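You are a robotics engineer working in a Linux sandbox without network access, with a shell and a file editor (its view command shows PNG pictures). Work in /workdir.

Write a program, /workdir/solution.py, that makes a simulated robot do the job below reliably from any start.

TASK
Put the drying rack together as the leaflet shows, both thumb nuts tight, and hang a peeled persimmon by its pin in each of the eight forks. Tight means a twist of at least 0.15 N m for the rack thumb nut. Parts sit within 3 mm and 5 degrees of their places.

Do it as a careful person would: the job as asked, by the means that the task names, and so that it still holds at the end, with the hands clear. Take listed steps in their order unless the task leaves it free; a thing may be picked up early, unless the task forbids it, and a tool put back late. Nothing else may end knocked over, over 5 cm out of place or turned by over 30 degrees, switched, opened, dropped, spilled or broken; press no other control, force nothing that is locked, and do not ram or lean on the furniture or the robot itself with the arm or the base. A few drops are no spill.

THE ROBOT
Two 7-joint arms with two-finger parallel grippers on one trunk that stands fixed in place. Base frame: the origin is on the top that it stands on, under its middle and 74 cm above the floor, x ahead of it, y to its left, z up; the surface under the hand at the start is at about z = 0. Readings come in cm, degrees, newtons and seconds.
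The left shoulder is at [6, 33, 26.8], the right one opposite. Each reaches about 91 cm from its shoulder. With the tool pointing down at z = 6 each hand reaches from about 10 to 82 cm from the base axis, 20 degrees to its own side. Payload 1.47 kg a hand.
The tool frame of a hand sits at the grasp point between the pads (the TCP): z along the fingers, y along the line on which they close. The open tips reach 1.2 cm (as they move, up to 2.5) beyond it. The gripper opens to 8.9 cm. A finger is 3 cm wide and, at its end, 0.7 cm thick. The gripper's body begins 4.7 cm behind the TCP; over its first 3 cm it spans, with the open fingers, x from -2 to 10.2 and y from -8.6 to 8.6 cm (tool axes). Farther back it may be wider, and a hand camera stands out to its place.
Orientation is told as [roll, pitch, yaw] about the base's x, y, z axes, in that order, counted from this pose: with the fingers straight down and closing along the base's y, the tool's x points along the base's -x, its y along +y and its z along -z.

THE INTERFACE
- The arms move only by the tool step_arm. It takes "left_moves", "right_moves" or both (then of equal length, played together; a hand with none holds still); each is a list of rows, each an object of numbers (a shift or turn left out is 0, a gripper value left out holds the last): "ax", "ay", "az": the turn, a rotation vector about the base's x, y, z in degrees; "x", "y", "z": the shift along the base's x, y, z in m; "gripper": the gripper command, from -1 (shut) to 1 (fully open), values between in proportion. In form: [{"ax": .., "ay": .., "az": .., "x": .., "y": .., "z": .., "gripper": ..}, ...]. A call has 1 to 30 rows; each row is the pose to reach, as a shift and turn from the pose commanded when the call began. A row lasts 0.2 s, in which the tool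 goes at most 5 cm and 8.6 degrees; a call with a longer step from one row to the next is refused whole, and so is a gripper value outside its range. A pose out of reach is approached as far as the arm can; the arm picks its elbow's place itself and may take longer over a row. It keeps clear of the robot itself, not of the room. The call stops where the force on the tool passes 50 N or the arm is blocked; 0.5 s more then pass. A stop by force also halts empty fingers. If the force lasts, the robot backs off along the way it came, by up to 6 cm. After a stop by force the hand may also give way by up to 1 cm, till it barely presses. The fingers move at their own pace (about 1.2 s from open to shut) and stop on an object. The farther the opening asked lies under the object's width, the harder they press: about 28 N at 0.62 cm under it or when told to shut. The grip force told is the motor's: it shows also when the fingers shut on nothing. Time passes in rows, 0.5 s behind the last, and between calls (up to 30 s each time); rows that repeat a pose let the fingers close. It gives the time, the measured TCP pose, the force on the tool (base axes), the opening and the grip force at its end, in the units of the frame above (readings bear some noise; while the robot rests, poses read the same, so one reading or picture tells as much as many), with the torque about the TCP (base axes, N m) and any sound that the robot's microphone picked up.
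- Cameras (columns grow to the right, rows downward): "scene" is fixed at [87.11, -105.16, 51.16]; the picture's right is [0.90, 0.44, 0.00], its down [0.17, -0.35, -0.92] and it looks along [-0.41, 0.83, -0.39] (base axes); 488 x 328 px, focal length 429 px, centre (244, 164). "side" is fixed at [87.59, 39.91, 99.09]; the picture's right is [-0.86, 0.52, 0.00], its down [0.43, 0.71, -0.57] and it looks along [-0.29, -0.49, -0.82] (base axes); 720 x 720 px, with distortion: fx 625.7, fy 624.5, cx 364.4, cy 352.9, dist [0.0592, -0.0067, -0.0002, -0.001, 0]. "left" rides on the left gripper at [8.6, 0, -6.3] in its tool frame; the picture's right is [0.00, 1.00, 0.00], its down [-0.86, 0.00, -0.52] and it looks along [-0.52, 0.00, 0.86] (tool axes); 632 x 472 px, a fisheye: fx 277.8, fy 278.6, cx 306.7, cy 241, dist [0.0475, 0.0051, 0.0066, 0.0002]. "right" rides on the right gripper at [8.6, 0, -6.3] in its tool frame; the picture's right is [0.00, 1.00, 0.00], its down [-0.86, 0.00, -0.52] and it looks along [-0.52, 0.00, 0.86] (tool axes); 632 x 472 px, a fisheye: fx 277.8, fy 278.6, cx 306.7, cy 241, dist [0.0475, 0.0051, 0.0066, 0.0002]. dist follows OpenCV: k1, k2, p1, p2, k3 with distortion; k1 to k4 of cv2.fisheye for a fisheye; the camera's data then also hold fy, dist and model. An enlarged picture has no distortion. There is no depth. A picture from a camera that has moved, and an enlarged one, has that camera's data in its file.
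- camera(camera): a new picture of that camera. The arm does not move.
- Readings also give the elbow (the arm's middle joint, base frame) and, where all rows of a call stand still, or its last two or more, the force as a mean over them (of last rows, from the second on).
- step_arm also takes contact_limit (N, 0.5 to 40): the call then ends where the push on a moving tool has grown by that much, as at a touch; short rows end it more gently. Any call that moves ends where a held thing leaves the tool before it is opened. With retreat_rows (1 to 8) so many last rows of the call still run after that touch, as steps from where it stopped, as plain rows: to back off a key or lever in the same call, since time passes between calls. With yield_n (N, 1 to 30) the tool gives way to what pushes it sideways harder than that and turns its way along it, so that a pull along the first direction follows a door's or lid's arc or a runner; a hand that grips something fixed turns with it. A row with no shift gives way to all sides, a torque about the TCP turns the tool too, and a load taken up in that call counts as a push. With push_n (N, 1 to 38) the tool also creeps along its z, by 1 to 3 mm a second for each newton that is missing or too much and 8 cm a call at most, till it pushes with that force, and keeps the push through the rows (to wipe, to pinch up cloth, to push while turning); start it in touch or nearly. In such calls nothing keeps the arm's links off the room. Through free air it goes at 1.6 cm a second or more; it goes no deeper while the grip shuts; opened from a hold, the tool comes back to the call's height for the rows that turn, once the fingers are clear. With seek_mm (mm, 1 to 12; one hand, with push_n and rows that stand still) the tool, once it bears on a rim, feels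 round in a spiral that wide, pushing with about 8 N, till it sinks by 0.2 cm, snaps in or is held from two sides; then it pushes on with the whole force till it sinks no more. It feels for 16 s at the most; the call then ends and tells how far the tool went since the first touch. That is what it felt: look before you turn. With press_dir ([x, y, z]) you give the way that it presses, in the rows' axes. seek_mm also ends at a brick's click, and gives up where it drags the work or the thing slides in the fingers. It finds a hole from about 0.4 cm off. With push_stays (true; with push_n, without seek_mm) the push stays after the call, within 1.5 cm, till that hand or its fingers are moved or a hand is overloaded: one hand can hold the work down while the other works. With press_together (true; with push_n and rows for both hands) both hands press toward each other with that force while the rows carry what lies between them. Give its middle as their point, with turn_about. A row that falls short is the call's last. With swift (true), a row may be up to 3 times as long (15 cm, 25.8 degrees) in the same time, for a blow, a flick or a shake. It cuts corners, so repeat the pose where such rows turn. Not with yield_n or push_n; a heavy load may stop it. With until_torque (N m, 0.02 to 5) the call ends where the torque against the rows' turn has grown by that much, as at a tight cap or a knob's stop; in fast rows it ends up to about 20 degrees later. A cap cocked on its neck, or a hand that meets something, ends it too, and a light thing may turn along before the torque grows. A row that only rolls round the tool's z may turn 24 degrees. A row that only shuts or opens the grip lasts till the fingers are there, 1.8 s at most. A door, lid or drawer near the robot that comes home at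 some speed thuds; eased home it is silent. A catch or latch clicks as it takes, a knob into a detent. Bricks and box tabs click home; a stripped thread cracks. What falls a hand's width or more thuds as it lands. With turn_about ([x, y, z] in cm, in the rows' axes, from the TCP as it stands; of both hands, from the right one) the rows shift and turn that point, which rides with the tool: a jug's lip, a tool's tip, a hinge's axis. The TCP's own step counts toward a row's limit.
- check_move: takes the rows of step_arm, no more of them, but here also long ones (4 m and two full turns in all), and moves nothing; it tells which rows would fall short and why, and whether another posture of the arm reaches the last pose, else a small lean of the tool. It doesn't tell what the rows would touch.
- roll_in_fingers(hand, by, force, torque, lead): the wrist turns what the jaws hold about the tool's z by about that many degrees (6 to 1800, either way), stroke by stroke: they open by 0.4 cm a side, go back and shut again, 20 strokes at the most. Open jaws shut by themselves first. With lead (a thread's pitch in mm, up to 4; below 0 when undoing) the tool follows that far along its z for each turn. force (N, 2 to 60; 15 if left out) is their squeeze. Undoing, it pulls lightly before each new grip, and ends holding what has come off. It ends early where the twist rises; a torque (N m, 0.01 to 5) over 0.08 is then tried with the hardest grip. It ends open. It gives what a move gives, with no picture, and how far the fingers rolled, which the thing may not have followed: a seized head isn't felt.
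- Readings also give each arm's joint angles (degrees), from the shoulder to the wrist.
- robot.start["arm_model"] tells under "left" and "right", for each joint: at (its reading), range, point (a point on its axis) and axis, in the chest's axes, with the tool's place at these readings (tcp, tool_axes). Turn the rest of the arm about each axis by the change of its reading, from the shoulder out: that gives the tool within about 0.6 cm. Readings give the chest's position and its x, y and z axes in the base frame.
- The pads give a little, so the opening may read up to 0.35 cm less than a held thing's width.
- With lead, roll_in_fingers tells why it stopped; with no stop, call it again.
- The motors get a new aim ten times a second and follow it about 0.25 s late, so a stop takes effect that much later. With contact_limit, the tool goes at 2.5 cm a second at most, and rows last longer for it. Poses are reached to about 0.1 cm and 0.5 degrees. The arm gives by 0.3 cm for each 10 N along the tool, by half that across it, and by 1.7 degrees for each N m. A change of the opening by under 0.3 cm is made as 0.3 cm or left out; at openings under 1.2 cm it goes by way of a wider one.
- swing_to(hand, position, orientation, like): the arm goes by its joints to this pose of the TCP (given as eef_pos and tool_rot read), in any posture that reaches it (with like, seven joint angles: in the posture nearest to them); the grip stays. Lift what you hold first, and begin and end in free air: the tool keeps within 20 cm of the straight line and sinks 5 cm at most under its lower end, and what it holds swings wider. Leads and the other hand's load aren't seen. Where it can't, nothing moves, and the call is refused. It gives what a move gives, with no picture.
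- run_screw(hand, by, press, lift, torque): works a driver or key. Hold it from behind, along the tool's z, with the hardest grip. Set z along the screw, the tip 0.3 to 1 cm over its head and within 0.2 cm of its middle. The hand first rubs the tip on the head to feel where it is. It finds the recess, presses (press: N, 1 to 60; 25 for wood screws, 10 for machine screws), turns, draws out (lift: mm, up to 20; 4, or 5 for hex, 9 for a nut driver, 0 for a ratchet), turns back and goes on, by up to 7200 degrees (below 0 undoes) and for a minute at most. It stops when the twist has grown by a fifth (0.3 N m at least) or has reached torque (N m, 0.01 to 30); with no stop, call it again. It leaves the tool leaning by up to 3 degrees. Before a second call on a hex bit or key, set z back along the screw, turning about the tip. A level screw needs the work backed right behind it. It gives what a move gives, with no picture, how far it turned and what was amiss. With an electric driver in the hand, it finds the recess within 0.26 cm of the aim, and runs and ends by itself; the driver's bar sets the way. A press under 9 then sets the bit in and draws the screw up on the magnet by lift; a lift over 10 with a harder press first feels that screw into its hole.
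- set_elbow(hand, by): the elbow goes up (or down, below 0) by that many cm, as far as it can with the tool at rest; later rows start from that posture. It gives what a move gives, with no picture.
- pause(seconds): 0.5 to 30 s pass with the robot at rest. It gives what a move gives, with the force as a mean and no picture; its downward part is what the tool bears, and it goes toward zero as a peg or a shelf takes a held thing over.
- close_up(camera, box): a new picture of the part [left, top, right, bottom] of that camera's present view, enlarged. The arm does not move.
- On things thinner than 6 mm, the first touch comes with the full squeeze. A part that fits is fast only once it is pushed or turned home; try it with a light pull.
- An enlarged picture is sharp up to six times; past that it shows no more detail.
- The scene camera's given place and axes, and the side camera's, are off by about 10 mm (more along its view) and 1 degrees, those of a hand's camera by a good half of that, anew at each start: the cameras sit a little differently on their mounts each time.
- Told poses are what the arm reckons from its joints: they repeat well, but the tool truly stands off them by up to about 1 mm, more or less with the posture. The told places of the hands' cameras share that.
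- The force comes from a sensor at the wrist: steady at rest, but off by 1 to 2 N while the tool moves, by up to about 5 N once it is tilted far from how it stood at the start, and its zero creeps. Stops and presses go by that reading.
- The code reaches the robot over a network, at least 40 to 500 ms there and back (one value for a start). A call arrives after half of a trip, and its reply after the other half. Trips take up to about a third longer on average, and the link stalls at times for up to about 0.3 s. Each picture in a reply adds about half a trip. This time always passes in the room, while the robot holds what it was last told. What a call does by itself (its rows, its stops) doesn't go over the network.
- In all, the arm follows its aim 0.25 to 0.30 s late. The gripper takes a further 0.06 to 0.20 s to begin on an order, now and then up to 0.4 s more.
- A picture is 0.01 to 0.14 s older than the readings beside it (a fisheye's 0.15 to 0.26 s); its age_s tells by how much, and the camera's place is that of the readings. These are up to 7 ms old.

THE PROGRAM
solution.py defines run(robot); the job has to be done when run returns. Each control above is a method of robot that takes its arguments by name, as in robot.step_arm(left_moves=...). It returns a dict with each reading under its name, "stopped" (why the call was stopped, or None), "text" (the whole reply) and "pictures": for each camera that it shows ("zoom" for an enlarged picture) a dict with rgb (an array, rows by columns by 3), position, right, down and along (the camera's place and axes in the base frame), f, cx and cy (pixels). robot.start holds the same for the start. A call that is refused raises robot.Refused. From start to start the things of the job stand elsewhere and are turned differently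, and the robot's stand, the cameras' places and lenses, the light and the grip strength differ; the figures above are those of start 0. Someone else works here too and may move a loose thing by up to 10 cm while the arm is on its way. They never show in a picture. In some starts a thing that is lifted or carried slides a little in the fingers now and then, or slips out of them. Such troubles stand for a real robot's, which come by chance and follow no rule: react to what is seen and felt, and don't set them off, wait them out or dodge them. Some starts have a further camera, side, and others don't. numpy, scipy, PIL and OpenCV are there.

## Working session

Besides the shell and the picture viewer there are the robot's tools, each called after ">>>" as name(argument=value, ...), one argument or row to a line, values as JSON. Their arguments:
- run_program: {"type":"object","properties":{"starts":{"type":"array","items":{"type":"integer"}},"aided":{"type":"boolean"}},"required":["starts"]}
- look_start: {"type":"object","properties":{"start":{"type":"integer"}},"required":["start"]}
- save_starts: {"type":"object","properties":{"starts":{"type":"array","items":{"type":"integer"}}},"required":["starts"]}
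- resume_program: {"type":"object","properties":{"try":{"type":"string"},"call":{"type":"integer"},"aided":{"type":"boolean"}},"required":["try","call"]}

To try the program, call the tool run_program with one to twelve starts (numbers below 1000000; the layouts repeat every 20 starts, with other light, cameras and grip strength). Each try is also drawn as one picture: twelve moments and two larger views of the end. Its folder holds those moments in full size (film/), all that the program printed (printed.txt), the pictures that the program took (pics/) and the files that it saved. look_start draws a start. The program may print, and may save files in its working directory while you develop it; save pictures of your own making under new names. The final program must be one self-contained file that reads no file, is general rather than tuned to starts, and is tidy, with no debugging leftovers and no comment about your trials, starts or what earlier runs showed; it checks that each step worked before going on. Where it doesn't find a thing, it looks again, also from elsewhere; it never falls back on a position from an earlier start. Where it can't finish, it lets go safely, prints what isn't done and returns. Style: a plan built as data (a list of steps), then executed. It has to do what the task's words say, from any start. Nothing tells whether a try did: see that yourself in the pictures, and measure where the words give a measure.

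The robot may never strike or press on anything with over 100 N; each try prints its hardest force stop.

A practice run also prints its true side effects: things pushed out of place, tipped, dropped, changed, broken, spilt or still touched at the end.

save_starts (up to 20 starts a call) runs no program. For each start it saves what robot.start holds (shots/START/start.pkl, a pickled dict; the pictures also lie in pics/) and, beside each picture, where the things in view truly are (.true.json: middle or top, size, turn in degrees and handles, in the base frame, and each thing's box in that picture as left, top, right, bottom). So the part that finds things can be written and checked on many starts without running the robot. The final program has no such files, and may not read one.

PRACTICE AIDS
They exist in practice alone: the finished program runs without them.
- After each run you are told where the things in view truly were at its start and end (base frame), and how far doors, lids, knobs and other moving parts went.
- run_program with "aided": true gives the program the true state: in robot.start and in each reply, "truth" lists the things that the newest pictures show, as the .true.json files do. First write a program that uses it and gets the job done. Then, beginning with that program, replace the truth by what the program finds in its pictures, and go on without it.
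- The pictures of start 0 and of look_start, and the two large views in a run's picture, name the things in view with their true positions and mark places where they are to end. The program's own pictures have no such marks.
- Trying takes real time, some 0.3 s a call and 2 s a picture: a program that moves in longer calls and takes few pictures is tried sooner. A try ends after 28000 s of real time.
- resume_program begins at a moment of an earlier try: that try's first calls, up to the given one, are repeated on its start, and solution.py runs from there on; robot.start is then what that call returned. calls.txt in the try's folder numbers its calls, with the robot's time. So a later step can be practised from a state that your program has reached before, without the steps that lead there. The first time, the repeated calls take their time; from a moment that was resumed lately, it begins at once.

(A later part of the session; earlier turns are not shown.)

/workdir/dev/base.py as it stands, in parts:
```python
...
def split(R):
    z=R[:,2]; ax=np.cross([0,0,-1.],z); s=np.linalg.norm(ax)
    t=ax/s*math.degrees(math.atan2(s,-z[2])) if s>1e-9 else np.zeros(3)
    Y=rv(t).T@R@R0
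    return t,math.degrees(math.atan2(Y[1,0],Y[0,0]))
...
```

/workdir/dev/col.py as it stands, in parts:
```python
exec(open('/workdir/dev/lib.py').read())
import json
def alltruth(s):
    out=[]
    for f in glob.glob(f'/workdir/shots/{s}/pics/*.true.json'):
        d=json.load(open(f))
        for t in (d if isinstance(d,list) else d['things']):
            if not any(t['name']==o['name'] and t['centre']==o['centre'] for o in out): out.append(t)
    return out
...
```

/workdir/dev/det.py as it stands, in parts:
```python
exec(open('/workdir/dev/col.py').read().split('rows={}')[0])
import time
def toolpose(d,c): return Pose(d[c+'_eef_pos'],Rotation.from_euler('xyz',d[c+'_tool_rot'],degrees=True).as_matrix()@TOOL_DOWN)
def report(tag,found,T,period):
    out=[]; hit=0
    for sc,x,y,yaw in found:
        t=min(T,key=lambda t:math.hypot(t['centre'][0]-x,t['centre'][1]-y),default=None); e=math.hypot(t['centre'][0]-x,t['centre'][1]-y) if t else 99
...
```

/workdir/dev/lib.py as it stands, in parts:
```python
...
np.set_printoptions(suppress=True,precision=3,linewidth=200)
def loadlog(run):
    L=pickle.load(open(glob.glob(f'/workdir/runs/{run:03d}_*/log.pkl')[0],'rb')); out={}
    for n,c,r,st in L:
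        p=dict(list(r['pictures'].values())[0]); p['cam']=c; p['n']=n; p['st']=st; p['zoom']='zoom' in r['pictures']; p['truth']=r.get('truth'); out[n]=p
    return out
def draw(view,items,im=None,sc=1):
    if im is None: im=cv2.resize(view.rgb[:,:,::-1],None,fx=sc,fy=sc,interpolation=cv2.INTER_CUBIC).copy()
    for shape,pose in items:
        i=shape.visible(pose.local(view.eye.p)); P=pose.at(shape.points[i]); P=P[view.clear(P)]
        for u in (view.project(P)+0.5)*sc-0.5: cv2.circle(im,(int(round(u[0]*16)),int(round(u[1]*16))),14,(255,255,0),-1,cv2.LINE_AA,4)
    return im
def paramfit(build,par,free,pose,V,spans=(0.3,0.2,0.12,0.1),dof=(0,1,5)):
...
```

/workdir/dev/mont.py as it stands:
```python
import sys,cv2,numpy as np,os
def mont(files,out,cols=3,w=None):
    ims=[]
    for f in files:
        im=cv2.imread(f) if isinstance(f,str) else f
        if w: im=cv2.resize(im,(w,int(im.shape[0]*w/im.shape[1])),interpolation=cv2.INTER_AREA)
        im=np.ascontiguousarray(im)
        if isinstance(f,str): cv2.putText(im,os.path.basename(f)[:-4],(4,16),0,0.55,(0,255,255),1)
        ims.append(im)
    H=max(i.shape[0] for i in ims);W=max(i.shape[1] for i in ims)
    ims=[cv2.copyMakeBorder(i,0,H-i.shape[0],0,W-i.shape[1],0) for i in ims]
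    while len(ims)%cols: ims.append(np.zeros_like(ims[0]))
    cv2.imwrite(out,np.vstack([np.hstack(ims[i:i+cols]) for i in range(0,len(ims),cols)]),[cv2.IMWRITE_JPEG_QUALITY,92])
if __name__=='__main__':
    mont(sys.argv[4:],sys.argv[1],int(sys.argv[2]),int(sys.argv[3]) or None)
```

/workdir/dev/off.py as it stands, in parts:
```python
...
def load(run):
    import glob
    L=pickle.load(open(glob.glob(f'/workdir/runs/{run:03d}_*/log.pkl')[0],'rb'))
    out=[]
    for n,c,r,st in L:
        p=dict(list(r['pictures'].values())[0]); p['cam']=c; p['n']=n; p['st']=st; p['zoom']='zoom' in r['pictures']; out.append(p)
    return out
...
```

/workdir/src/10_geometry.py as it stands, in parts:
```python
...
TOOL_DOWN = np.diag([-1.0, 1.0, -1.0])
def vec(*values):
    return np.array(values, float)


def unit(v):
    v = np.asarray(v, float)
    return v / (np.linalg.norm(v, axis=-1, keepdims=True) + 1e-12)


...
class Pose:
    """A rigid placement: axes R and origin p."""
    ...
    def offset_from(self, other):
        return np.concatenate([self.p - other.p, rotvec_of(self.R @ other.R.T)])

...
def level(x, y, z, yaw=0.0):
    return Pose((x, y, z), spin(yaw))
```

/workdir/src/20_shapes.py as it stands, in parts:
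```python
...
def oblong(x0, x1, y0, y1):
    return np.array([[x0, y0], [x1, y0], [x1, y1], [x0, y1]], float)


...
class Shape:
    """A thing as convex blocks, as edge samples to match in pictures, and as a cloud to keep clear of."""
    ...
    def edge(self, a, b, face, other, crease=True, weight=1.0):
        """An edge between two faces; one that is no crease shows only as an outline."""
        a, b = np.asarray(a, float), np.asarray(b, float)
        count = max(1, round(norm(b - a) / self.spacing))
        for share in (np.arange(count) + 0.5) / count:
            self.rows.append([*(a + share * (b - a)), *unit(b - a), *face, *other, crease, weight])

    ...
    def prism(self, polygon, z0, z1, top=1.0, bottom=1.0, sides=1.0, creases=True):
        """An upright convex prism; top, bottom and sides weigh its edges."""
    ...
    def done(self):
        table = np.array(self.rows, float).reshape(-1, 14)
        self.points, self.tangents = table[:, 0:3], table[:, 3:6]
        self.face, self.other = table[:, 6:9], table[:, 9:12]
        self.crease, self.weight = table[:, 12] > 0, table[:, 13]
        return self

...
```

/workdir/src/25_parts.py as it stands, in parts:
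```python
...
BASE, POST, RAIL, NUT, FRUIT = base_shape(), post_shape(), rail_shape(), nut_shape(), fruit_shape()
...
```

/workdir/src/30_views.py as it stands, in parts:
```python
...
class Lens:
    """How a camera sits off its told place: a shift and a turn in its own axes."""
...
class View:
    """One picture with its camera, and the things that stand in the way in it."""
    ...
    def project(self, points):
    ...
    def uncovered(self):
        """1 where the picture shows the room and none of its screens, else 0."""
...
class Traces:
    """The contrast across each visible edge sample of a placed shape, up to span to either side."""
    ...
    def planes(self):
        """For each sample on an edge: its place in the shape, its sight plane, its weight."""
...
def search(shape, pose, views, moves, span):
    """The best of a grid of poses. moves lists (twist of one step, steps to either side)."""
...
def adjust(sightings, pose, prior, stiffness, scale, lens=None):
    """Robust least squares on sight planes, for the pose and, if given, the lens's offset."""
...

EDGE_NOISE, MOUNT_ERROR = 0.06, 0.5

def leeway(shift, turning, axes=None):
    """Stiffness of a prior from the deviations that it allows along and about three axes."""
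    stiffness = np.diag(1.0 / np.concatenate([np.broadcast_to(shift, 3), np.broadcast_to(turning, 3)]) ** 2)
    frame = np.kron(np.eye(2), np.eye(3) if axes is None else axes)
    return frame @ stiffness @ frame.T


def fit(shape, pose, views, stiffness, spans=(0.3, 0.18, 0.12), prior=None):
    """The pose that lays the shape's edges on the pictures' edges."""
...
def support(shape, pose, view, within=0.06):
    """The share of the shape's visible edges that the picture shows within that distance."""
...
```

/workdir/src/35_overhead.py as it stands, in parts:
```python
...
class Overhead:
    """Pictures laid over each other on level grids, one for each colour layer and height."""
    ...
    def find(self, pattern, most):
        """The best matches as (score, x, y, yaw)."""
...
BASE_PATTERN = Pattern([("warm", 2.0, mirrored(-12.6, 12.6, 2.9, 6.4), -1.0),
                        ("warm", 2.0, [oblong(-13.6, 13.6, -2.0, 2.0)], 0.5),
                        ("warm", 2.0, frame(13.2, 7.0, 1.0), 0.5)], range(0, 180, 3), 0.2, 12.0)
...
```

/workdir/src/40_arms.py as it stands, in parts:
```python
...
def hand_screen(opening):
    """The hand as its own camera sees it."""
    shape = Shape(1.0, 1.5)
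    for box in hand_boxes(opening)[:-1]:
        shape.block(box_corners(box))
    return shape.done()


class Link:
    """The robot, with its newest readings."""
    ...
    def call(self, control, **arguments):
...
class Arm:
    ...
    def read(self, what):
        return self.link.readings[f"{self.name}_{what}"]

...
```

>>> run_program(
  starts=[0,3,8,16,17],
  aided=true,
)

```text
start 0: the program ran to its end; ended at 96 s after 44 calls; force stops 0; side effects: none; picture: runs/016_start0/film.png
truly, at the start (base frame, cm): drying rack base middle [49.8, -7.7, 2.4], turned 82.0 degrees; rack post middle [41.5, -42.5, 7.1], turned 90.0 degrees; rack post middle [41.5, -33.5, 7.1], turned 90.0 degrees; fork rail middle [58.3, 27.8, 2.3], turned -5.0 degrees; peeled persimmon middle [62.5, -46.2, 3.8], turned 90.0 degrees; peeled persimmon middle [62.5, -38.0, 3.8], turned 127.0 degrees; peeled persimmon middle [62.5, -29.8, 3.8], turned 164.0 degrees; peeled persimmon middle [53.5, -46.2, 3.8], turned -159.0 degrees; peeled persimmon middle [53.5, -38.0, 3.8], turned -122.0 degrees; peeled persimmon middle [53.5, -29.8, 3.8], turned -85.0 degrees; peeled persimmon middle [63.8, 16.4, 3.8], turned -89.0 degrees; peeled persimmon middle [54.9, 15.0, 3.8], turned -10.0 degrees; rack thumb nut middle [47.3, 17.4, 1.5], turned 8.0 degrees; rack thumb nut middle [42.1, 11.0, 1.5], turned -29.0 degrees; drying rack leaflet middle [23.7, 2.9, 13.3], turned 89.0 degrees; fork rail tray middle [52.8, 22.0, 0.8], turned 91.0 degrees
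truly, at the end (base frame, cm): drying rack base middle [49.8, -7.7, 2.4], turned 82.0 degrees; rack post middle [41.5, -42.5, 7.1], turned 90.0 degrees; rack post middle [41.5, -33.5, 7.1], turned 90.0 degrees; fork rail middle [58.3, 27.8, 2.3], turned -5.0 degrees; peeled persimmon middle [62.5, -46.2, 3.8], turned 90.0 degrees; peeled persimmon middle [62.5, -38.0, 3.8], turned 127.0 degrees; peeled persimmon middle [62.5, -29.8, 3.8], turned 164.0 degrees; peeled persimmon middle [53.5, -46.2, 3.8], turned -159.0 degrees; peeled persimmon middle [53.5, -38.0, 3.8], turned -122.0 degrees; peeled persimmon middle [53.5, -29.8, 3.8], turned -85.0 degrees; peeled persimmon middle [63.8, 16.4, 3.8], turned -89.0 degrees; peeled persimmon middle [54.9, 15.0, 3.8], turned -10.0 degrees; rack thumb nut middle [47.3, 17.4, 1.5], turned 8.0 degrees; rack thumb nut middle [42.1, 11.0, 1.5], turned -29.0 degrees; patchwork cloth middle [32.0, 48.3, 2.4], its own corners [[31.7, 49.5, 0.6], [35.0, 59.9, 0.6], [29.1, 44.7, 3.1], [35.2, 43.0, 1.4]], 15% lying open; flat bamboo basket middle [34.5, 49.5, 1.8], turned 90.0 degrees
6  r [44.04, -35.04, 35.94] [0.0, 0.2, 176.8] F [0.0, -0.1, -0.2] T [0.01, 0.0, 0.0] o 8.87 g 0.0 q [-4, -19, 1, 114, 0, 84, 0]
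8  l [43.99, 34.98, 35.99] [0.0, 0.0, -176.8] F [-0.1, -0.3, 0.1] T [0.03, -0.01, 0.0] o 8.87 g 0.0 q [-1, -19, -2, 114, -1, 84, 1]
[(0.4658218026161194, np.float64(50.39999999999988), np.float64(-6.799999999999102), 81)]
16  r [50.33, -6.79, 26.0] [0.1, -0.4, -149.3] F [0.5, 0.0, 0.2] T [-0.01, 0.09, 0.01] o 8.87 g 0.1 q [17, 8, 15, 102, -2, 71, 2]
18  r [50.36, -6.72, 21.06] [0.2, -0.1, 95.7] F [0.0, -0.1, 0.2] T [0.01, 0.0, 0.0] o 8.87 g 0.1 q [24, 10, 7, 108, -1, 62, 116]
20  r [47.34, -1.74, 27.07] [0.1, -0.2, 162.3] F [0.2, 0.2, 0.0] T [-0.02, 0.03, 0.0] o 8.87 g 0.1 q [24, 8, 14, 100, -2, 72, 56]
22  r [50.33, -6.8, 19.01] [-0.1, -0.2, -94.3] F [0.1, 0.2, 0.1] T [-0.03, 0.02, 0.01] o 8.87 g 0.0 q [13, 11, 19, 110, -4, 60, -52]
24  r [47.34, -11.74, 25.05] [0.1, -0.3, -37.6] F [0.2, 0.0, 0.1] T [0.0, 0.03, 0.0] o 8.87 g 0.0 q [8, -2, 19, 115, 0, 66, -116]
34  l [50.34, -6.75, 25.98] [-0.1, -0.1, 137.9] F [-0.2, 0.2, -0.1] T [-0.03, -0.04, 0.0] o 8.87 g 0.1 q [26, 26, 21, 79, -9, 77, 5]
36  l [50.4, -6.75, 21.0] [0.0, -0.1, 23.0] F [-0.3, 0.3, 0.0] T [-0.04, -0.05, 0.0] o 8.87 g 0.0 q [11, 31, 41, 86, -21, 71, -102]
38  l [47.37, -1.76, 27.0] [-0.2, 0.1, 84.6] F [-0.3, -0.3, -0.2] T [0.05, -0.07, 0.01] o 8.87 g 0.1 q [10, 14, 34, 95, -8, 73, -50]
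40  l [50.4, -6.77, 18.98] [-0.1, -0.2, -167.2] F [-0.3, 0.2, 0.0] T [-0.04, -0.05, 0.0] o 8.87 g 0.0 q [28, 27, 17, 88, -8, 66, 60]
42  l [47.44, -11.77, 25.02] [0.1, -0.2, -112.5] F [0.0, 0.3, -0.3] T [-0.06, -0.02, 0.01] o 8.87 g 0.1 q [40, 28, 10, 76, -4, 76, 117]

start 3: the program ran to its end; ended at 97 s after 46 calls; force stops 0; side effects: none; picture: runs/016_start3/film.png
truly, at the start (base frame, cm): drying rack base middle [51.4, -7.2, 2.4], turned 164.0 degrees; rack post middle [43.2, -37.9, 7.1], turned 86.0 degrees; rack post middle [43.8, -28.9, 7.1], turned 86.0 degrees; fork rail middle [52.5, 27.0, 2.3], turned -180.0 degrees; peeled persimmon middle [63.9, -43.0, 3.8], turned 86.0 degrees; peeled persimmon middle [64.4, -34.8, 3.8], turned 123.0 degrees; peeled persimmon middle [65.0, -26.7, 3.8], turned 160.0 degrees; peeled persimmon middle [54.9, -42.4, 3.8], turned -163.0 degrees; peeled persimmon middle [51.3, -33.9, 3.8], turned 99.0 degrees; peeled persimmon middle [56.0, -26.0, 3.8], turned -89.0 degrees; peeled persimmon middle [63.0, 15.0, 3.8], turned -48.0 degrees; peeled persimmon middle [54.5, 15.0, 3.8], turned -11.0 degrees; rack thumb nut middle [45.2, 13.4, 1.5], turned 178.0 degrees; rack thumb nut middle [34.1, 21.1, 1.0], turned -79.0 degrees; drying rack leaflet middle [23.6, -8.8, 13.3], turned 93.0 degrees; persimmon tray middle [54.5, -34.2, 1.3], turned 86.0 degrees
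truly, at the end (base frame, cm): drying rack base middle [51.4, -7.2, 2.4], turned 164.0 degrees; rack post middle [43.2, -37.9, 7.1], turned 86.0 degrees; rack post middle [43.8, -28.9, 7.1], turned 86.0 degrees; fork rail middle [52.5, 27.0, 2.3], turned -180.0 degrees; peeled persimmon middle [63.9, -43.0, 3.8], turned 86.0 degrees; peeled persimmon middle [64.4, -34.8, 3.8], turned 123.0 degrees; peeled persimmon middle [65.0, -26.7, 3.8], turned 160.0 degrees; peeled persimmon middle [54.9, -42.4, 3.8], turned -163.0 degrees; peeled persimmon middle [51.3, -33.9, 3.8], turned 99.0 degrees; peeled persimmon middle [56.0, -26.0, 3.8], turned -89.0 degrees; peeled persimmon middle [63.0, 15.0, 3.8], turned -48.0 degrees; peeled persimmon middle [54.5, 15.0, 3.8], turned -11.0 degrees; rack thumb nut middle [45.2, 13.4, 1.5], turned 178.0 degrees; rack thumb nut middle [34.1, 21.1, 1.0], turned -79.0 degrees; patchwork cloth middle [32.0, 48.3, 2.4], its own corners [[31.7, 49.5, 0.6], [35.0, 59.9, 0.6], [29.1, 44.7, 3.1], [35.2, 43.0, 1.4]], 15% lying open; flat bamboo basket middle [34.5, 49.5, 1.8], turned 90.0 degrees
8  r [44.03, -35.02, 35.98] [-0.1, 0.1, 176.9] F [0.2, 0.3, 0.0] T [-0.04, 0.03, 0.0] o 8.88 g 0.0 q [-2, -19, 0, 114, 0, 84, 0]
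10  l [44.03, 35.02, 36.01] [-0.1, -0.1, -177.0] F [-0.1, 0.0, -0.6] T [0.01, -0.01, 0.0] o 8.88 g 0.1 q [-2, -18, -1, 114, 0, 85, 0]
[(0.4066759943962097, np.float64(50.799999999999876), np.float64(-6.799999999999102), 165)]
18  r [50.76, -6.75, 26.02] [0.1, -0.1, -149.5] F [0.3, -0.1, 0.2] T [0.02, 0.04, 0.0] o 8.88 g 0.1 q [18, 9, 14, 101, -2, 70, 2]
20  r [50.77, -6.76, 20.96] [0.2, -0.1, 95.5] F [0.3, -0.2, 0.3] T [0.03, 0.04, 0.0] o 8.88 g 0.0 q [25, 10, 6, 107, -1, 62, 116]
22  r [47.71, -1.78, 26.98] [0.3, -0.1, 161.7] F [-0.1, -0.9, -0.5] T [0.14, -0.01, 0.0] o 8.88 g 0.1 q [25, 9, 13, 99, -2, 72, 57]
24  r [50.75, -6.78, 18.97] [0.1, 0.0, -94.6] F [0.1, -0.3, 0.5] T [0.04, 0.01, -0.01] o 8.88 g 0.1 q [14, 12, 18, 110, -4, 59, -52]
26  r [47.76, -11.8, 25.03] [0.0, -0.2, -38.1] F [-0.3, 0.0, 0.2] T [-0.01, -0.04, -0.01] o 8.88 g 0.0 q [8, -1, 19, 114, 0, 66, -115]
36  l [50.77, -6.8, 25.98] [-0.1, 0.0, 138.6] F [0.0, -0.2, -0.2] T [0.03, 0.0, 0.0] o 8.88 g 0.1 q [26, 26, 22, 78, -10, 77, 6]
38  l [50.79, -6.81, 20.95] [0.1, 0.1, 23.3] F [0.1, -0.2, 0.0] T [0.02, 0.02, 0.0] o 8.88 g 0.0 q [11, 32, 41, 84, -22, 72, -102]
40  l [47.79, -1.82, 26.99] [-0.1, 0.0, 85.2] F [0.1, -0.1, -0.4] T [0.02, 0.02, 0.0] o 8.88 g 0.0 q [10, 15, 34, 94, -9, 74, -49]
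42  l [50.76, -6.85, 19.04] [0.0, -0.1, -166.8] F [-0.2, 0.1, 0.0] T [-0.02, -0.03, 0.0] o 8.88 g 0.1 q [28, 28, 17, 87, -8, 66, 60]
44  l [47.75, -11.78, 24.92] [0.1, 0.0, -112.1] F [0.2, 0.1, 0.2] T [-0.01, 0.03, 0.01] o 8.88 g 0.0 q [40, 28, 10, 75, -5, 76, 118]

start 8: the program ran to its end; ended at 93 s after 46 calls; force stops 0; side effects: none; picture: runs/016_start8/film.png
truly, at the start (base frame, cm): drying rack base middle [53.7, -7.8, 2.4], turned -9.0 degrees; rack post middle [41.2, -41.6, 7.1], turned 83.0 degrees; rack post middle [42.3, -32.6, 7.1], turned 83.0 degrees; fork rail middle [55.3, 26.9, 2.3], turned 179.0 degrees; peeled persimmon middle [61.6, -47.8, 3.8], turned 83.0 degrees; peeled persimmon middle [62.6, -39.6, 3.8], turned 120.0 degrees; peeled persimmon middle [63.5, -31.5, 3.8], turned 157.0 degrees; peeled persimmon middle [49.7, -46.8, 3.8], turned -66.0 degrees; peeled persimmon middle [53.6, -38.5, 3.8], turned -129.0 degrees; peeled persimmon middle [54.6, -30.4, 3.8], turned -92.0 degrees; peeled persimmon middle [63.0, 15.0, 3.8], turned -48.0 degrees; peeled persimmon middle [54.5, 15.0, 3.8], turned -11.0 degrees; rack thumb nut middle [40.2, 16.1, 1.5], turned 10.0 degrees; rack thumb nut middle [35.9, 6.0, 1.3], turned -16.0 degrees; fork rail tray middle [52.5, 22.0, 0.8], turned 90.0 degrees; drying rack leaflet middle [24.0, -8.0, 13.3], turned 90.0 degrees
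truly, at the end (base frame, cm): drying rack base middle [53.7, -7.8, 2.4], turned -9.0 degrees; rack post middle [41.2, -41.6, 7.1], turned 83.0 degrees; rack post middle [42.3, -32.6, 7.1], turned 83.0 degrees; fork rail middle [55.3, 26.9, 2.3], turned 179.0 degrees; peeled persimmon middle [61.6, -47.8, 3.8], turned 83.0 degrees; peeled persimmon middle [62.6, -39.6, 3.8], turned 120.0 degrees; peeled persimmon middle [63.5, -31.5, 3.8], turned 157.0 degrees; peeled persimmon middle [49.7, -46.8, 3.8], turned -66.0 degrees; peeled persimmon middle [53.6, -38.5, 3.8], turned -129.0 degrees; peeled persimmon middle [54.6, -30.4, 3.8], turned -92.0 degrees; peeled persimmon middle [63.0, 15.0, 3.8], turned -48.0 degrees; peeled persimmon middle [54.5, 15.0, 3.8], turned -11.0 degrees; rack thumb nut middle [40.2, 16.1, 1.5], turned 10.0 degrees; rack thumb nut middle [35.9, 6.0, 1.3], turned -16.0 degrees; patchwork cloth middle [32.0, 48.3, 2.4], its own corners [[31.7, 49.5, 0.6], [35.0, 59.9, 0.6], [29.1, 44.7, 3.1], [35.2, 43.0, 1.4]], 15% lying open; flat bamboo basket middle [34.5, 49.5, 1.8], turned 90.0 degrees
8  r [43.98, -35.0, 35.98] [0.1, 0.1, 176.8] F [-0.1, 0.2, -0.2] T [-0.04, 0.0, 0.0] o 8.89 g 0.0 q [-2, -19, -1, 114, 0, 84, 0]
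10  l [44.01, 34.95, 36.0] [0.0, -0.2, -176.8] F [-0.2, 0.0, -0.1] T [-0.01, -0.03, 0.0] o 8.89 g 0.0 q [-1, -18, -2, 114, 0, 85, 1]
[(0.3583243489265442, np.float64(53.599999999999866), np.float64(-8.399999999999125), 171)]
18  r [53.59, -8.4, 25.97] [-0.1, -0.2, -152.5] F [0.1, 0.1, 0.1] T [-0.01, 0.02, 0.0] o 8.89 g 0.0 q [17, 12, 12, 97, -2, 72, 2]
20  r [53.64, -8.39, 21.04] [0.0, -0.3, 92.6] F [-0.3, 0.0, 0.0] T [0.0, -0.04, 0.0] o 8.89 g 0.0 q [26, 13, 2, 103, 0, 63, 115]
22  r [50.65, -3.39, 27.05] [-0.2, 0.0, 158.7] F [-0.1, 0.2, 0.1] T [-0.02, -0.01, 0.0] o 8.89 g 0.0 q [25, 12, 10, 96, -2, 72, 56]
24  r [53.66, -8.47, 18.99] [-0.2, -0.1, -97.5] F [-0.1, -0.2, 0.0] T [0.01, -0.02, -0.01] o 8.89 g 0.0 q [12, 15, 17, 105, -5, 61, -52]
26  r [50.61, -13.43, 25.03] [-0.2, -0.1, -41.0] F [-0.1, 0.3, -0.2] T [-0.05, -0.02, -0.01] o 8.89 g 0.0 q [5, 3, 20, 110, -1, 68, -114]
36  l [53.55, -8.31, 25.97] [-0.1, 0.0, 138.9] F [0.1, -0.2, -0.3] T [0.02, 0.03, 0.0] o 8.89 g 0.0 q [28, 34, 20, 66, -12, 81, 6]
38  l [53.62, -8.4, 20.98] [0.0, 0.2, 23.7] F [-0.2, -0.2, -0.4] T [0.03, -0.01, 0.0] o 8.89 g 0.0 q [14, 40, 41, 73, -25, 77, -102]
40  l [50.57, -3.33, 27.01] [-0.2, 0.2, 85.4] F [0.4, -0.2, -0.3] T [0.01, 0.06, 0.0] o 8.89 g 0.1 q [13, 22, 34, 85, -12, 76, -48]
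42  l [53.58, -8.35, 18.97] [-0.2, 0.1, -166.4] F [-0.1, 0.2, -0.1] T [-0.02, 0.0, -0.01] o 8.89 g 0.0 q [31, 34, 14, 76, -8, 70, 59]
44  l [50.59, -13.33, 24.96] [0.1, 0.1, -111.4] F [-0.2, 0.0, -0.2] T [-0.01, -0.02, -0.01] o 8.89 g 0.0 q [43, 37, 5, 62, -3, 81, 116]

start 16: the program ran to its end; ended at 101 s after 46 calls; force stops 0; side effects: none; picture: runs/016_start16/film.png
truly, at the start (base frame, cm): drying rack base middle [54.8, -7.0, 2.4], turned 87.0 degrees; rack post middle [41.5, -42.5, 7.1], turned 90.0 degrees; rack post middle [41.5, -33.5, 7.1], turned 90.0 degrees; fork rail middle [52.5, 27.0, 2.3], turned -180.0 degrees; peeled persimmon middle [62.5, -46.2, 3.8], turned 90.0 degrees; peeled persimmon middle [62.5, -38.0, 3.8], turned 127.0 degrees; peeled persimmon middle [68.5, -21.3, 3.3], turned -50.0 degrees; peeled persimmon middle [53.5, -46.2, 3.8], turned -159.0 degrees; peeled persimmon middle [53.5, -38.0, 3.8], turned -122.0 degrees; peeled persimmon middle [53.5, -29.8, 3.8], turned -85.0 degrees; peeled persimmon middle [63.0, 15.0, 3.8], turned -48.0 degrees; peeled persimmon middle [54.5, 15.0, 3.8], turned -11.0 degrees; rack thumb nut middle [47.0, 15.0, 1.5], turned 90.0 degrees; rack thumb nut middle [26.4, 18.1, 1.0], turned -111.0 degrees; drying rack leaflet middle [23.8, -7.2, 13.3], turned 90.0 degrees; fork rail tray middle [52.5, 22.0, 0.8], turned 90.0 degrees
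truly, at the end (base frame, cm): drying rack base middle [54.8, -7.0, 2.4], turned 87.0 degrees; rack post middle [41.5, -42.5, 7.1], turned 90.0 degrees; rack post middle [41.5, -33.5, 7.1], turned 90.0 degrees; fork rail middle [52.5, 27.0, 2.3], turned -180.0 degrees; peeled persimmon middle [62.5, -46.2, 3.8], turned 90.0 degrees; peeled persimmon middle [62.5, -38.0, 3.8], turned 127.0 degrees; peeled persimmon middle [68.5, -21.3, 3.3], turned -50.0 degrees; peeled persimmon middle [53.5, -46.2, 3.8], turned -159.0 degrees; peeled persimmon middle [53.5, -38.0, 3.8], turned -122.0 degrees; peeled persimmon middle [53.5, -29.8, 3.8], turned -85.0 degrees; peeled persimmon middle [63.0, 15.0, 3.8], turned -48.0 degrees; peeled persimmon middle [54.5, 15.0, 3.8], turned -11.0 degrees; rack thumb nut middle [47.0, 15.0, 1.5], turned 90.0 degrees; rack thumb nut middle [26.4, 18.1, 1.0], turned -111.0 degrees; patchwork cloth middle [32.0, 48.3, 2.4], its own corners [[31.7, 49.5, 0.6], [35.0, 59.9, 0.6], [29.1, 44.7, 3.1], [35.2, 43.0, 1.4]], 15% lying open; flat bamboo basket middle [34.5, 49.5, 1.8], turned 90.0 degrees
8  r [44.02, -34.99, 35.97] [-0.1, 0.0, 176.9] F [0.0, 0.1, 0.3] T [-0.01, -0.01, 0.01] o 8.87 g 0.0 q [-2, -19, -1, 114, 0, 84, 0]
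10  l [44.0, 34.96, 35.98] [-0.1, -0.1, -177.0] F [-0.1, 0.2, 0.0] T [-0.03, -0.02, 0.0] o 8.87 g 0.0 q [-1, -19, -2, 114, -1, 85, 1]
[(0.4682912230491638, np.float64(53.999999999999865), np.float64(-6.399999999999096), 87)]
18  r [53.95, -6.37, 25.97] [-0.1, -0.1, -150.7] F [0.1, 0.3, 0.5] T [-0.05, 0.01, 0.0] o 8.87 g 0.1 q [18, 15, 13, 94, -3, 72, 2]
20  r [54.0, -6.44, 20.97] [0.3, -0.1, 94.2] F [0.1, -0.1, 0.2] T [0.02, 0.01, 0.0] o 8.87 g 0.0 q [28, 16, 1, 100, 0, 65, 115]
22  r [50.95, -1.41, 27.02] [0.1, 0.1, 160.2] F [0.2, 0.1, 0.2] T [-0.01, 0.02, 0.0] o 8.87 g 0.0 q [26, 14, 10, 92, -3, 74, 57]
24  r [53.98, -6.41, 19.02] [0.1, -0.2, -95.9] F [0.1, 0.3, 0.4] T [-0.05, 0.02, 0.0] o 8.87 g 0.1 q [13, 18, 19, 102, -6, 62, -51]
26  r [50.95, -11.42, 24.98] [0.3, -0.2, -39.3] F [0.2, 0.1, 0.2] T [-0.02, 0.03, -0.01] o 8.87 g 0.1 q [4, 5, 23, 108, -2, 67, -114]
36  l [53.98, -6.29, 26.0] [0.0, -0.1, 140.6] F [0.0, 0.0, 0.0] T [-0.01, 0.0, 0.0] o 8.87 g 0.1 q [26, 32, 20, 70, -10, 80, 6]
38  l [53.95, -6.37, 20.97] [0.1, 0.1, 25.6] F [-0.2, 0.1, 0.1] T [-0.01, -0.03, 0.01] o 8.87 g 0.0 q [12, 37, 40, 77, -24, 75, -102]
40  l [51.01, -1.34, 27.0] [0.0, 0.1, 87.6] F [0.0, 0.0, -0.2] T [-0.01, 0.0, 0.0] o 8.87 g 0.1 q [11, 20, 33, 87, -11, 76, -48]
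42  l [53.96, -6.33, 19.08] [0.2, -0.1, -164.2] F [0.0, 0.0, -0.1] T [-0.01, -0.01, 0.01] o 8.87 g 0.0 q [29, 32, 14, 80, -8, 69, 60]
44  l [50.98, -11.29, 25.02] [0.2, -0.1, -109.5] F [0.1, 0.1, -0.1] T [-0.02, 0.01, 0.0] o 8.87 g 0.0 q [41, 33, 6, 68, -3, 79, 117]

start 17: the program ran to its end; ended at 99 s after 45 calls; force stops 0; side effects: none; picture: runs/016_start17/film.png
truly, at the start (base frame, cm): drying rack base middle [52.6, -19.2, 2.4], turned -4.0 degrees; rack post middle [41.9, -51.8, 7.1], turned 88.0 degrees; rack post middle [42.3, -42.8, 7.1], turned 88.0 degrees; fork rail middle [51.8, 17.8, 2.3], turned -179.0 degrees; peeled persimmon middle [62.7, -56.4, 3.8], turned 88.0 degrees; peeled persimmon middle [63.1, -48.2, 3.8], turned 125.0 degrees; peeled persimmon middle [63.4, -40.0, 3.8], turned 162.0 degrees; peeled persimmon middle [47.5, -56.1, 3.8], turned 83.0 degrees; peeled persimmon middle [54.1, -47.8, 3.8], turned -124.0 degrees; peeled persimmon middle [54.4, -39.6, 3.8], turned -87.0 degrees; peeled persimmon middle [62.4, 5.9, 3.8], turned -47.0 degrees; peeled persimmon middle [53.9, 5.8, 3.8], turned -10.0 degrees; rack thumb nut middle [46.3, 7.9, 1.5], turned 162.0 degrees; rack thumb nut middle [40.8, -3.6, 1.3], turned -177.0 degrees; fork rail tray middle [51.8, 12.8, 0.8], turned 91.0 degrees; drying rack leaflet middle [24.0, -18.0, 13.3], turned 90.0 degrees
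truly, at the end (base frame, cm): drying rack base middle [52.6, -19.2, 2.4], turned -4.0 degrees; rack post middle [41.9, -51.8, 7.1], turned 88.0 degrees; rack post middle [42.3, -42.8, 7.1], turned 88.0 degrees; fork rail middle [51.8, 17.8, 2.3], turned -179.0 degrees; peeled persimmon middle [62.7, -56.4, 3.8], turned 88.0 degrees; peeled persimmon middle [63.1, -48.2, 3.8], turned 125.0 degrees; peeled persimmon middle [63.4, -40.0, 3.8], turned 162.0 degrees; peeled persimmon middle [47.5, -56.1, 3.8], turned 83.0 degrees; peeled persimmon middle [54.1, -47.8, 3.8], turned -124.0 degrees; peeled persimmon middle [54.4, -39.6, 3.8], turned -87.0 degrees; peeled persimmon middle [62.4, 5.9, 3.8], turned -47.0 degrees; peeled persimmon middle [53.9, 5.8, 3.8], turned -10.0 degrees; rack thumb nut middle [46.3, 7.9, 1.5], turned 162.0 degrees; rack thumb nut middle [40.8, -3.6, 1.3], turned -177.0 degrees; patchwork cloth middle [32.0, 38.3, 2.4], its own corners [[31.7, 39.5, 0.6], [35.0, 49.9, 0.6], [29.1, 34.7, 3.1], [35.2, 33.0, 1.4]], 15% lying open; flat bamboo basket middle [34.5, 39.5, 1.8], turned 90.0 degrees
8  r [44.0, -34.96, 35.95] [-0.1, 0.0, 176.8] F [-0.3, -0.2, -0.2] T [0.02, -0.05, 0.0] o 8.89 g 0.0 q [-2, -19, -1, 114, 0, 84, 0]
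10  l [43.98, 35.0, 35.96] [-0.1, 0.0, -176.9] F [0.4, -0.4, -0.2] T [0.05, 0.06, 0.0] o 8.89 g 0.2 q [-2, -19, 0, 114, 0, 84, 0]
[(0.41856902837753296, np.float64(52.79999999999987), np.float64(-19.599999999999284), 177)]
18  r [52.79, -19.68, 26.1] [0.1, 0.0, -163.9] F [0.1, 0.1, 0.3] T [-0.02, 0.01, 0.0] o 8.89 g 0.1 q [10, 2, 6, 109, 0, 69, 0]
20  r [52.83, -19.65, 21.04] [0.2, -0.1, 81.1] F [0.1, -0.1, 0.5] T [0.02, 0.01, 0.0] o 8.89 g 0.1 q [13, 4, 3, 115, 0, 61, 115]
22  r [49.86, -14.63, 27.03] [-0.1, 0.1, 147.9] F [0.0, -0.2, 0.4] T [0.03, 0.0, -0.01] o 8.89 g 0.1 q [15, 0, 7, 110, 0, 70, 55]
24  r [52.83, -19.69, 19.06] [0.1, 0.0, -108.8] F [0.1, -0.1, 0.6] T [0.0, 0.01, 0.0] o 8.89 g 0.1 q [10, 5, 6, 117, -1, 58, -55]
26  r [49.8, -24.68, 25.09] [0.3, 0.1, -53.9] F [0.1, -0.4, 0.2] T [0.05, 0.02, -0.01] o 8.89 g 0.1 q [7, -6, 3, 119, 1, 66, -116]
35  l [48.78, -15.13, 26.05] [0.0, -0.1, 131.5] F [0.4, -0.1, 0.0] T [0.01, 0.07, 0.0] o 8.89 g 0.1 q [35, 39, 23, 59, -14, 85, 6]
37  l [50.17, -16.57, 21.09] [0.2, -0.1, 16.5] F [0.7, 0.1, -0.3] T [-0.01, 0.11, 0.01] o 8.89 g 0.1 q [28, 48, 39, 57, -28, 83, -103]
39  l [49.77, -14.62, 27.05] [-0.2, 0.0, 77.3] F [0.2, 0.1, 0.0] T [-0.01, 0.02, 0.0] o 8.89 g 0.0 q [30, 42, 33, 55, -21, 88, -46]
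41  l [50.8, -17.4, 19.05] [0.1, -0.1, -173.4] F [0.5, 0.0, 0.0] T [0.0, 0.08, 0.01] o 8.89 g 0.1 q [41, 47, 13, 56, -10, 78, 59]
43  l [45.57, -19.04, 25.04] [-0.1, 0.0, -117.7] F [0.3, -0.3, 0.3] T [0.05, 0.04, -0.01] o 8.89 g 0.1 q [50, 40, 4, 56, -3, 84, 116]
```

```bash
cd /workdir; cat > dev/devtools.py <<'E'
import pickle as _pk, builtins as _bi, time as _tm, traceback as _tb
np.set_printoptions(suppress=True,precision=2,linewidth=220)
LOG=[]; NCALL=[0]; TRUTH={}; _F=open('log.txt','w'); _T0=_tm.time()
def note(*a): _bi.print(NCALL[0],*a,file=_F,flush=True)
_call=Link.call
def _logged(self,control,**a):
    r=_call(self,control,**a); NCALL[0]+=1
    if r.get('pictures'):
        key=a.get('camera'); pics={k:{**{x:y for x,y in p.items() if x!='rgb'},'png':cv2.imencode('.png',np.asarray(p['rgb']))[1]} for k,p in r['pictures'].items()}
        LOG.append((NCALL[0],key,{'pictures':pics,'truth':r.get('truth')},{k:v for k,v in self.readings.items() if k not in('pictures','truth','text')}))
    if r.get('truth'): TRUTH['now']=r['truth']
    extra=[l for l in r['text'].split('\n') if not l.startswith(('left_','right_','left joints','right joints','chest','time_s'))]
    extra=[l.replace('changed by as much as was asked; the commanded pose now lies on the row\'s line, as far along as the tool got','(touch)') for l in extra]
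    if control not in('camera','close_up') and extra: note('   [%s]'%control,' | '.join(extra)[:300])
    return r
Link.call=_logged
def show(a,tag=''):
    note(tag,a.name[0],a.read('eef_pos'),a.read('tool_rot'),'F',a.read('contact_force'),'T',a.read('ft_torque'),'o',a.opening,'g',a.read('gripper_force'),'q',[round(q) for q in a.read('joint angles')])
def dump(): _pk.dump(LOG,open('log.pkl','wb'))
def fixed(link,cam,P,half):
    v=View(link.robot.start['pictures'][cam] if cam in link.robot.start['pictures'] else link.call('camera',camera=cam)['pictures'][cam],Lens()); u=np.clip(v.project(np.array(P,float)),half,v.size-half)
    return link.call('close_up',camera=cam,box=[int(x) for x in (*(u-half),*(u+half))])
def truth(name): return [t for t in TRUTH.get('now',[]) if name in t['name']]
E
python3 - <<'E'
import re
s=open('/workdir/dev/lib.py').read()
s=s.replace("""def loadlog(run):
    L=pickle.load(open(glob.glob(f'/workdir/runs/{run:03d}_*/log.pkl')[0],'rb')); out={}""","""def loadlog(run,start='*'):
    L=pickle.load(open(glob.glob(f'/workdir/runs/{run:03d}_start{start}/log.pkl')[0],'rb')); out={}""")
s=s.replace("p['truth']=r.get('truth'); out[n]=p","p['truth']=r.get('truth'); out[n]=p\n        if 'png' in p: p['rgb']=cv2.imdecode(p.pop('png'),1)")
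s+='''
def toolpose(d,c): return Pose(d[c+'_eef_pos'],Rotation.from_euler('xyz',d[c+'_tool_rot'],degrees=True).as_matrix()@TOOL_DOWN)
def mkview(p,lens): return View(p,lens,[(hand_screen(round(p['st'][p['cam']+'_opening'],1)),toolpose(p['st'],p['cam']))])
'''
open('/workdir/dev/lib.py','w').write(s)
E
cat > /tmp/t.py <<'E'
exec(open('/workdir/dev/lib.py').read())
L=loadlog(16,16); ims=[]
for n,p in L.items():
    if not p['zoom']:
        v=mkview(p,Lens()); im=v.rgb[:,:,::-1].copy(); m=v.uncovered(); im[m==0]=im[m==0]//2+np.uint8([60,0,60]); ims.append(im)
mont(ims,'/tmp/v/a.jpg',3)
E
mkdir -p /tmp/v; python3 /tmp/t.py
```

```text
(no output)
```

View /tmp/v/a.jpg

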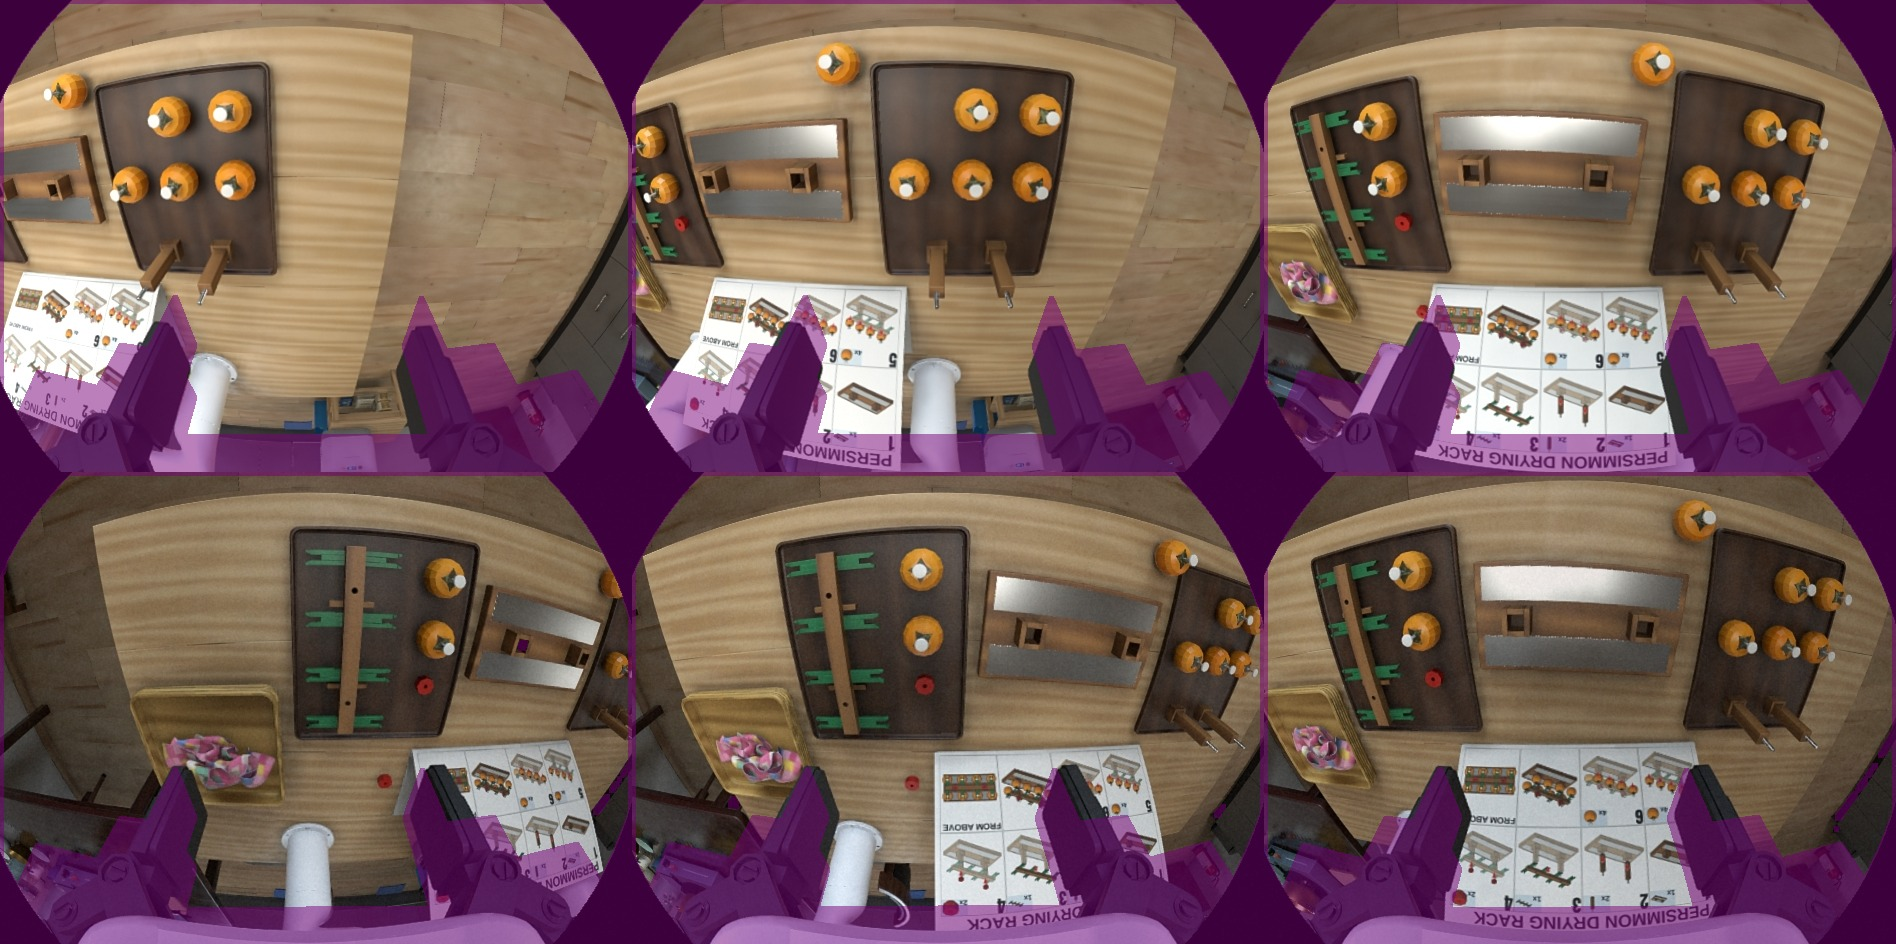

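```bash
cd /workdir; python3 - <<'E'
s=open('src/30_views.py').read()
s=s.rstrip()+'''


def level_moves(reach, turning):
    """A grid of shifts over the table and of turns about the vertical, for search."""
    return [([reach / 8, 0, 0, 0, 0, 0], 8), ([0, reach / 8, 0, 0, 0, 0], 8), ([0, 0, 0, 0, 0, turning / 3], 3 if turning else 0)]


def calibrate(lens, views, base):
    """Finds the lens's offset and the base together. Gives the base and its support in each view."""
    sightings = []
    for view in views:
        seen, _ = search(BASE, base, [view], level_moves(2.0, 3.5), 3.2)
        seen, _ = search(BASE, seen, [view], level_moves(0.5, 1.0), 0.9)
        seen = fit(BASE, seen, [view], leeway(0.5, 1.0), (0.35, 0.25))
        sightings.append((view, Traces(view, BASE, seen, 0.2).planes()))
    prior, stiffness = base, leeway((3.0, 3.0, 0.02), (0.05, 0.05, 5.0))
    for scale in (3.0, 1.0, 0.4):
        base = adjust(sightings, base, prior, stiffness, scale, lens)
    for span in (0.25, 0.15, 0.12):
        sightings = [(view, Traces(view, BASE, base, span).planes()) for view in views]
        base = adjust(sightings, base, prior, stiffness, span, lens)
    return base, [support(BASE, base, view) for view in views]


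'''
open('src/30_views.py','w').write(s)
E
cat > dev/ds.py <<'E'
exec(open('/workdir/dev/col.py').read().split('rows={}')[0])
import time
def dataset(run,s):
    L=loadlog(run,s); lens={'left':Lens(),'right':Lens()}; V={c:[] for c in lens}; W=[]
    for n,p in L.items():
        if p['cam'] in lens: (V[p['cam']] if p['zoom'] else W).append(mkview(p,lens[p['cam']]))
    _,x,y,yaw=Overhead(W[:3]).find(BASE_PATTERN,1)[0]; base=level(x,y,0,yaw); info=[]
    for c in ('right','left'):
        base,sup=calibrate(lens[c],V[c][:5],base); info.append((c,base.p,round(base.yaw,2),np.round(sup,2),lens[c].offset.offset_from(Pose())))
    return W[:6],V,base,info
E
cat > /tmp/t.py <<'E'
exec(open('/workdir/dev/ds.py').read())
for s in (0,3,8,16,17):
    t=time.time(); W,V,base,info=dataset(16,s); print(s,time.time()-t,[(t['centre'],t['yaw']) for t in alltruth(s) if 'base' in t['name']])
    for i in info: print('  ',*i)
E
python3 /tmp/t.py
```

```text
0 1.8280537128448486 [([49.8, -7.7, 2.4], 82.0)]
   right [49.784 -7.598  0.001] 81.88 [0.68 0.74 0.71 0.71 0.77] [ 0.679  0.085  1.431 -0.205 -0.556 -0.102]
   left [49.819 -7.672  0.002] 81.87 [0.69 0.75 0.78 0.69 0.73] [ 0.157 -0.206  0.442  0.306  0.082  0.182]
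3 1.7824718952178955 [([51.4, -7.2, 2.4], 164.0)]
   right [51.32  -7.048 -0.002] 163.5 [0.67 0.73 0.69 0.68 0.75] [ 0.36  -0.398 -0.901 -0.232 -0.122  0.51 ]
   left [51.434 -7.21  -0.004] 163.82 [0.71 0.75 0.78 0.65 0.72] [-0.265  0.372 -0.144  0.313 -0.576 -1.122]
8 1.528921127319336 [([53.7, -7.8, 2.4], -9.0)]
   right [53.861 -7.835 -0.001] 171.09 [0.67 0.72 0.72 0.63 0.74] [ 0.12  -0.27  -1.285 -0.209 -0.446  0.348]
   left [53.626 -7.834 -0.   ] 171.46 [0.72 0.75 0.77 0.66 0.73] [ 0.37   0.456  1.451  0.944 -0.584  0.67 ]
16 1.505333662033081 [([54.8, -7.0, 2.4], 87.0)]
   right [54.806 -7.072  0.001] 86.96 [0.66 0.75 0.73 0.71 0.76] [ 0.611 -0.747  0.61   0.209  0.016 -0.468]
   left [54.844 -7.01   0.   ] 87.18 [0.73 0.74 0.78 0.7  0.74] [-0.027  0.246  0.153 -0.234 -0.099  0.115]
17 1.5371506214141846 [([52.6, -19.2, 2.4], -4.0)]
   right [ 52.61  -19.141   0.002] 176.42 [0.72 0.75 0.75 0.7  0.79] [-0.766 -0.192  0.916 -0.231 -0.051 -0.065]
   left [ 52.56  -19.134   0.   ] 175.86 [0.77 0.77 0.79 0.71 0.73] [-0.291 -0.118 -0.833 -0.074 -0.494  0.447]
```

```bash
cd /workdir; sed -i 's/^EDGE_NOISE, MOUNT_ERROR = 0.06, 0.5/EDGE_NOISE, MOUNT_ERROR = 0.06, 0.8/' src/30_views.py
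cat > /tmp/t.py <<'E'
exec(open('/workdir/dev/ds.py').read())
def leaf(w=21,y0=-9.65,z0=0.2,y1=8.0,z1=26.5):
    s=Shape(0.7); c=[vec(-w,y0,z0),vec(w,y0,z0),vec(w,y1,z1),vec(-w,y1,z1)]; n=unit(vec(0,-(z1-z0),y1-y0))
    for a,b in zip(c,c[1:]+c[:1]): s.edge(a,b,n,n)
    return s.done()
def tray(x=16,y=13,z=1.5,xi=15.3,yi=12.3):
    s=Shape(0.7)
    for sd in(-1,1):
        s.prism(oblong(-14,14,yi,y)*sd,0,z,sides=0,creases=False); s.prism(oblong(xi,x,-11,11)*sd,0,z,sides=0,creases=False)
    return s.done()
ims=[]
for s in (0,8,16):
    W,V,base,info=dataset(16,s); T=alltruth(s)
    t=[t for t in T if 'leaflet' in t['name']][0]; p=level(*t['centre'][:2],0,t['yaw'])
    par,p2=paramfit(leaf,dict(w=21,y0=-9.65,z0=0.2,y1=8.0,z1=26.5),['w','y0','z0','y1'],p,W,spans=(0.8,0.5,0.3,0.2),dof=(1,5))
    t=[t for t in T if 'rail tray' in t['name']][0]; p=level(*t['centre'][:2],0,t['yaw']-90)
    par2,p3=paramfit(tray,dict(x=16,y=13,z=1.5,xi=15.3,yi=12.3),['x','y','xi','yi'],p,W,spans=(0.4,0.3,0.2))
    print(p.p)
    if s==8: ims=[draw(v,[(leaf(**par),p2),(tray(**par2),p3)],sc=1.5) for v in (W[2],W[4])]
mont(ims,'/tmp/v/a.jpg',2)
E
python3 /tmp/t.py
```

```text
{'w': 20.983, 'y0': -9.821, 'z0': 0.591, 'y1': 5.536} [23.7  2.9  0. ] 88.94 med 0.0146 863
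{'x': 15.741, 'y': 12.701, 'xi': 15.345, 'yi': 12.326} [52.808 21.973  0.   ] 0.67 med 0.0278 1185
[52.8 22.   0. ]
{'w': 20.905, 'y0': -10.008, 'z0': 0.873, 'y1': 8.234} [24.    -7.953  0.   ] 89.94 med 0.0519 507
{'x': 15.787, 'y': 12.687, 'xi': 15.348, 'yi': 12.333} [52.5   21.963  0.   ] 0.01 med 0.0303 1105
[52.5 22.   0. ]
{'w': 20.996, 'y0': -9.836, 'z0': 0.65, 'y1': 5.225} [23.8   -7.295  0.   ] 90.31 med 0.0157 623
{'x': 15.798, 'y': 12.75, 'xi': 15.237, 'yi': 12.349} [52.52  22.018  0.   ] 0.13 med 0.0315 1212
[52.5 22.   0. ]
```

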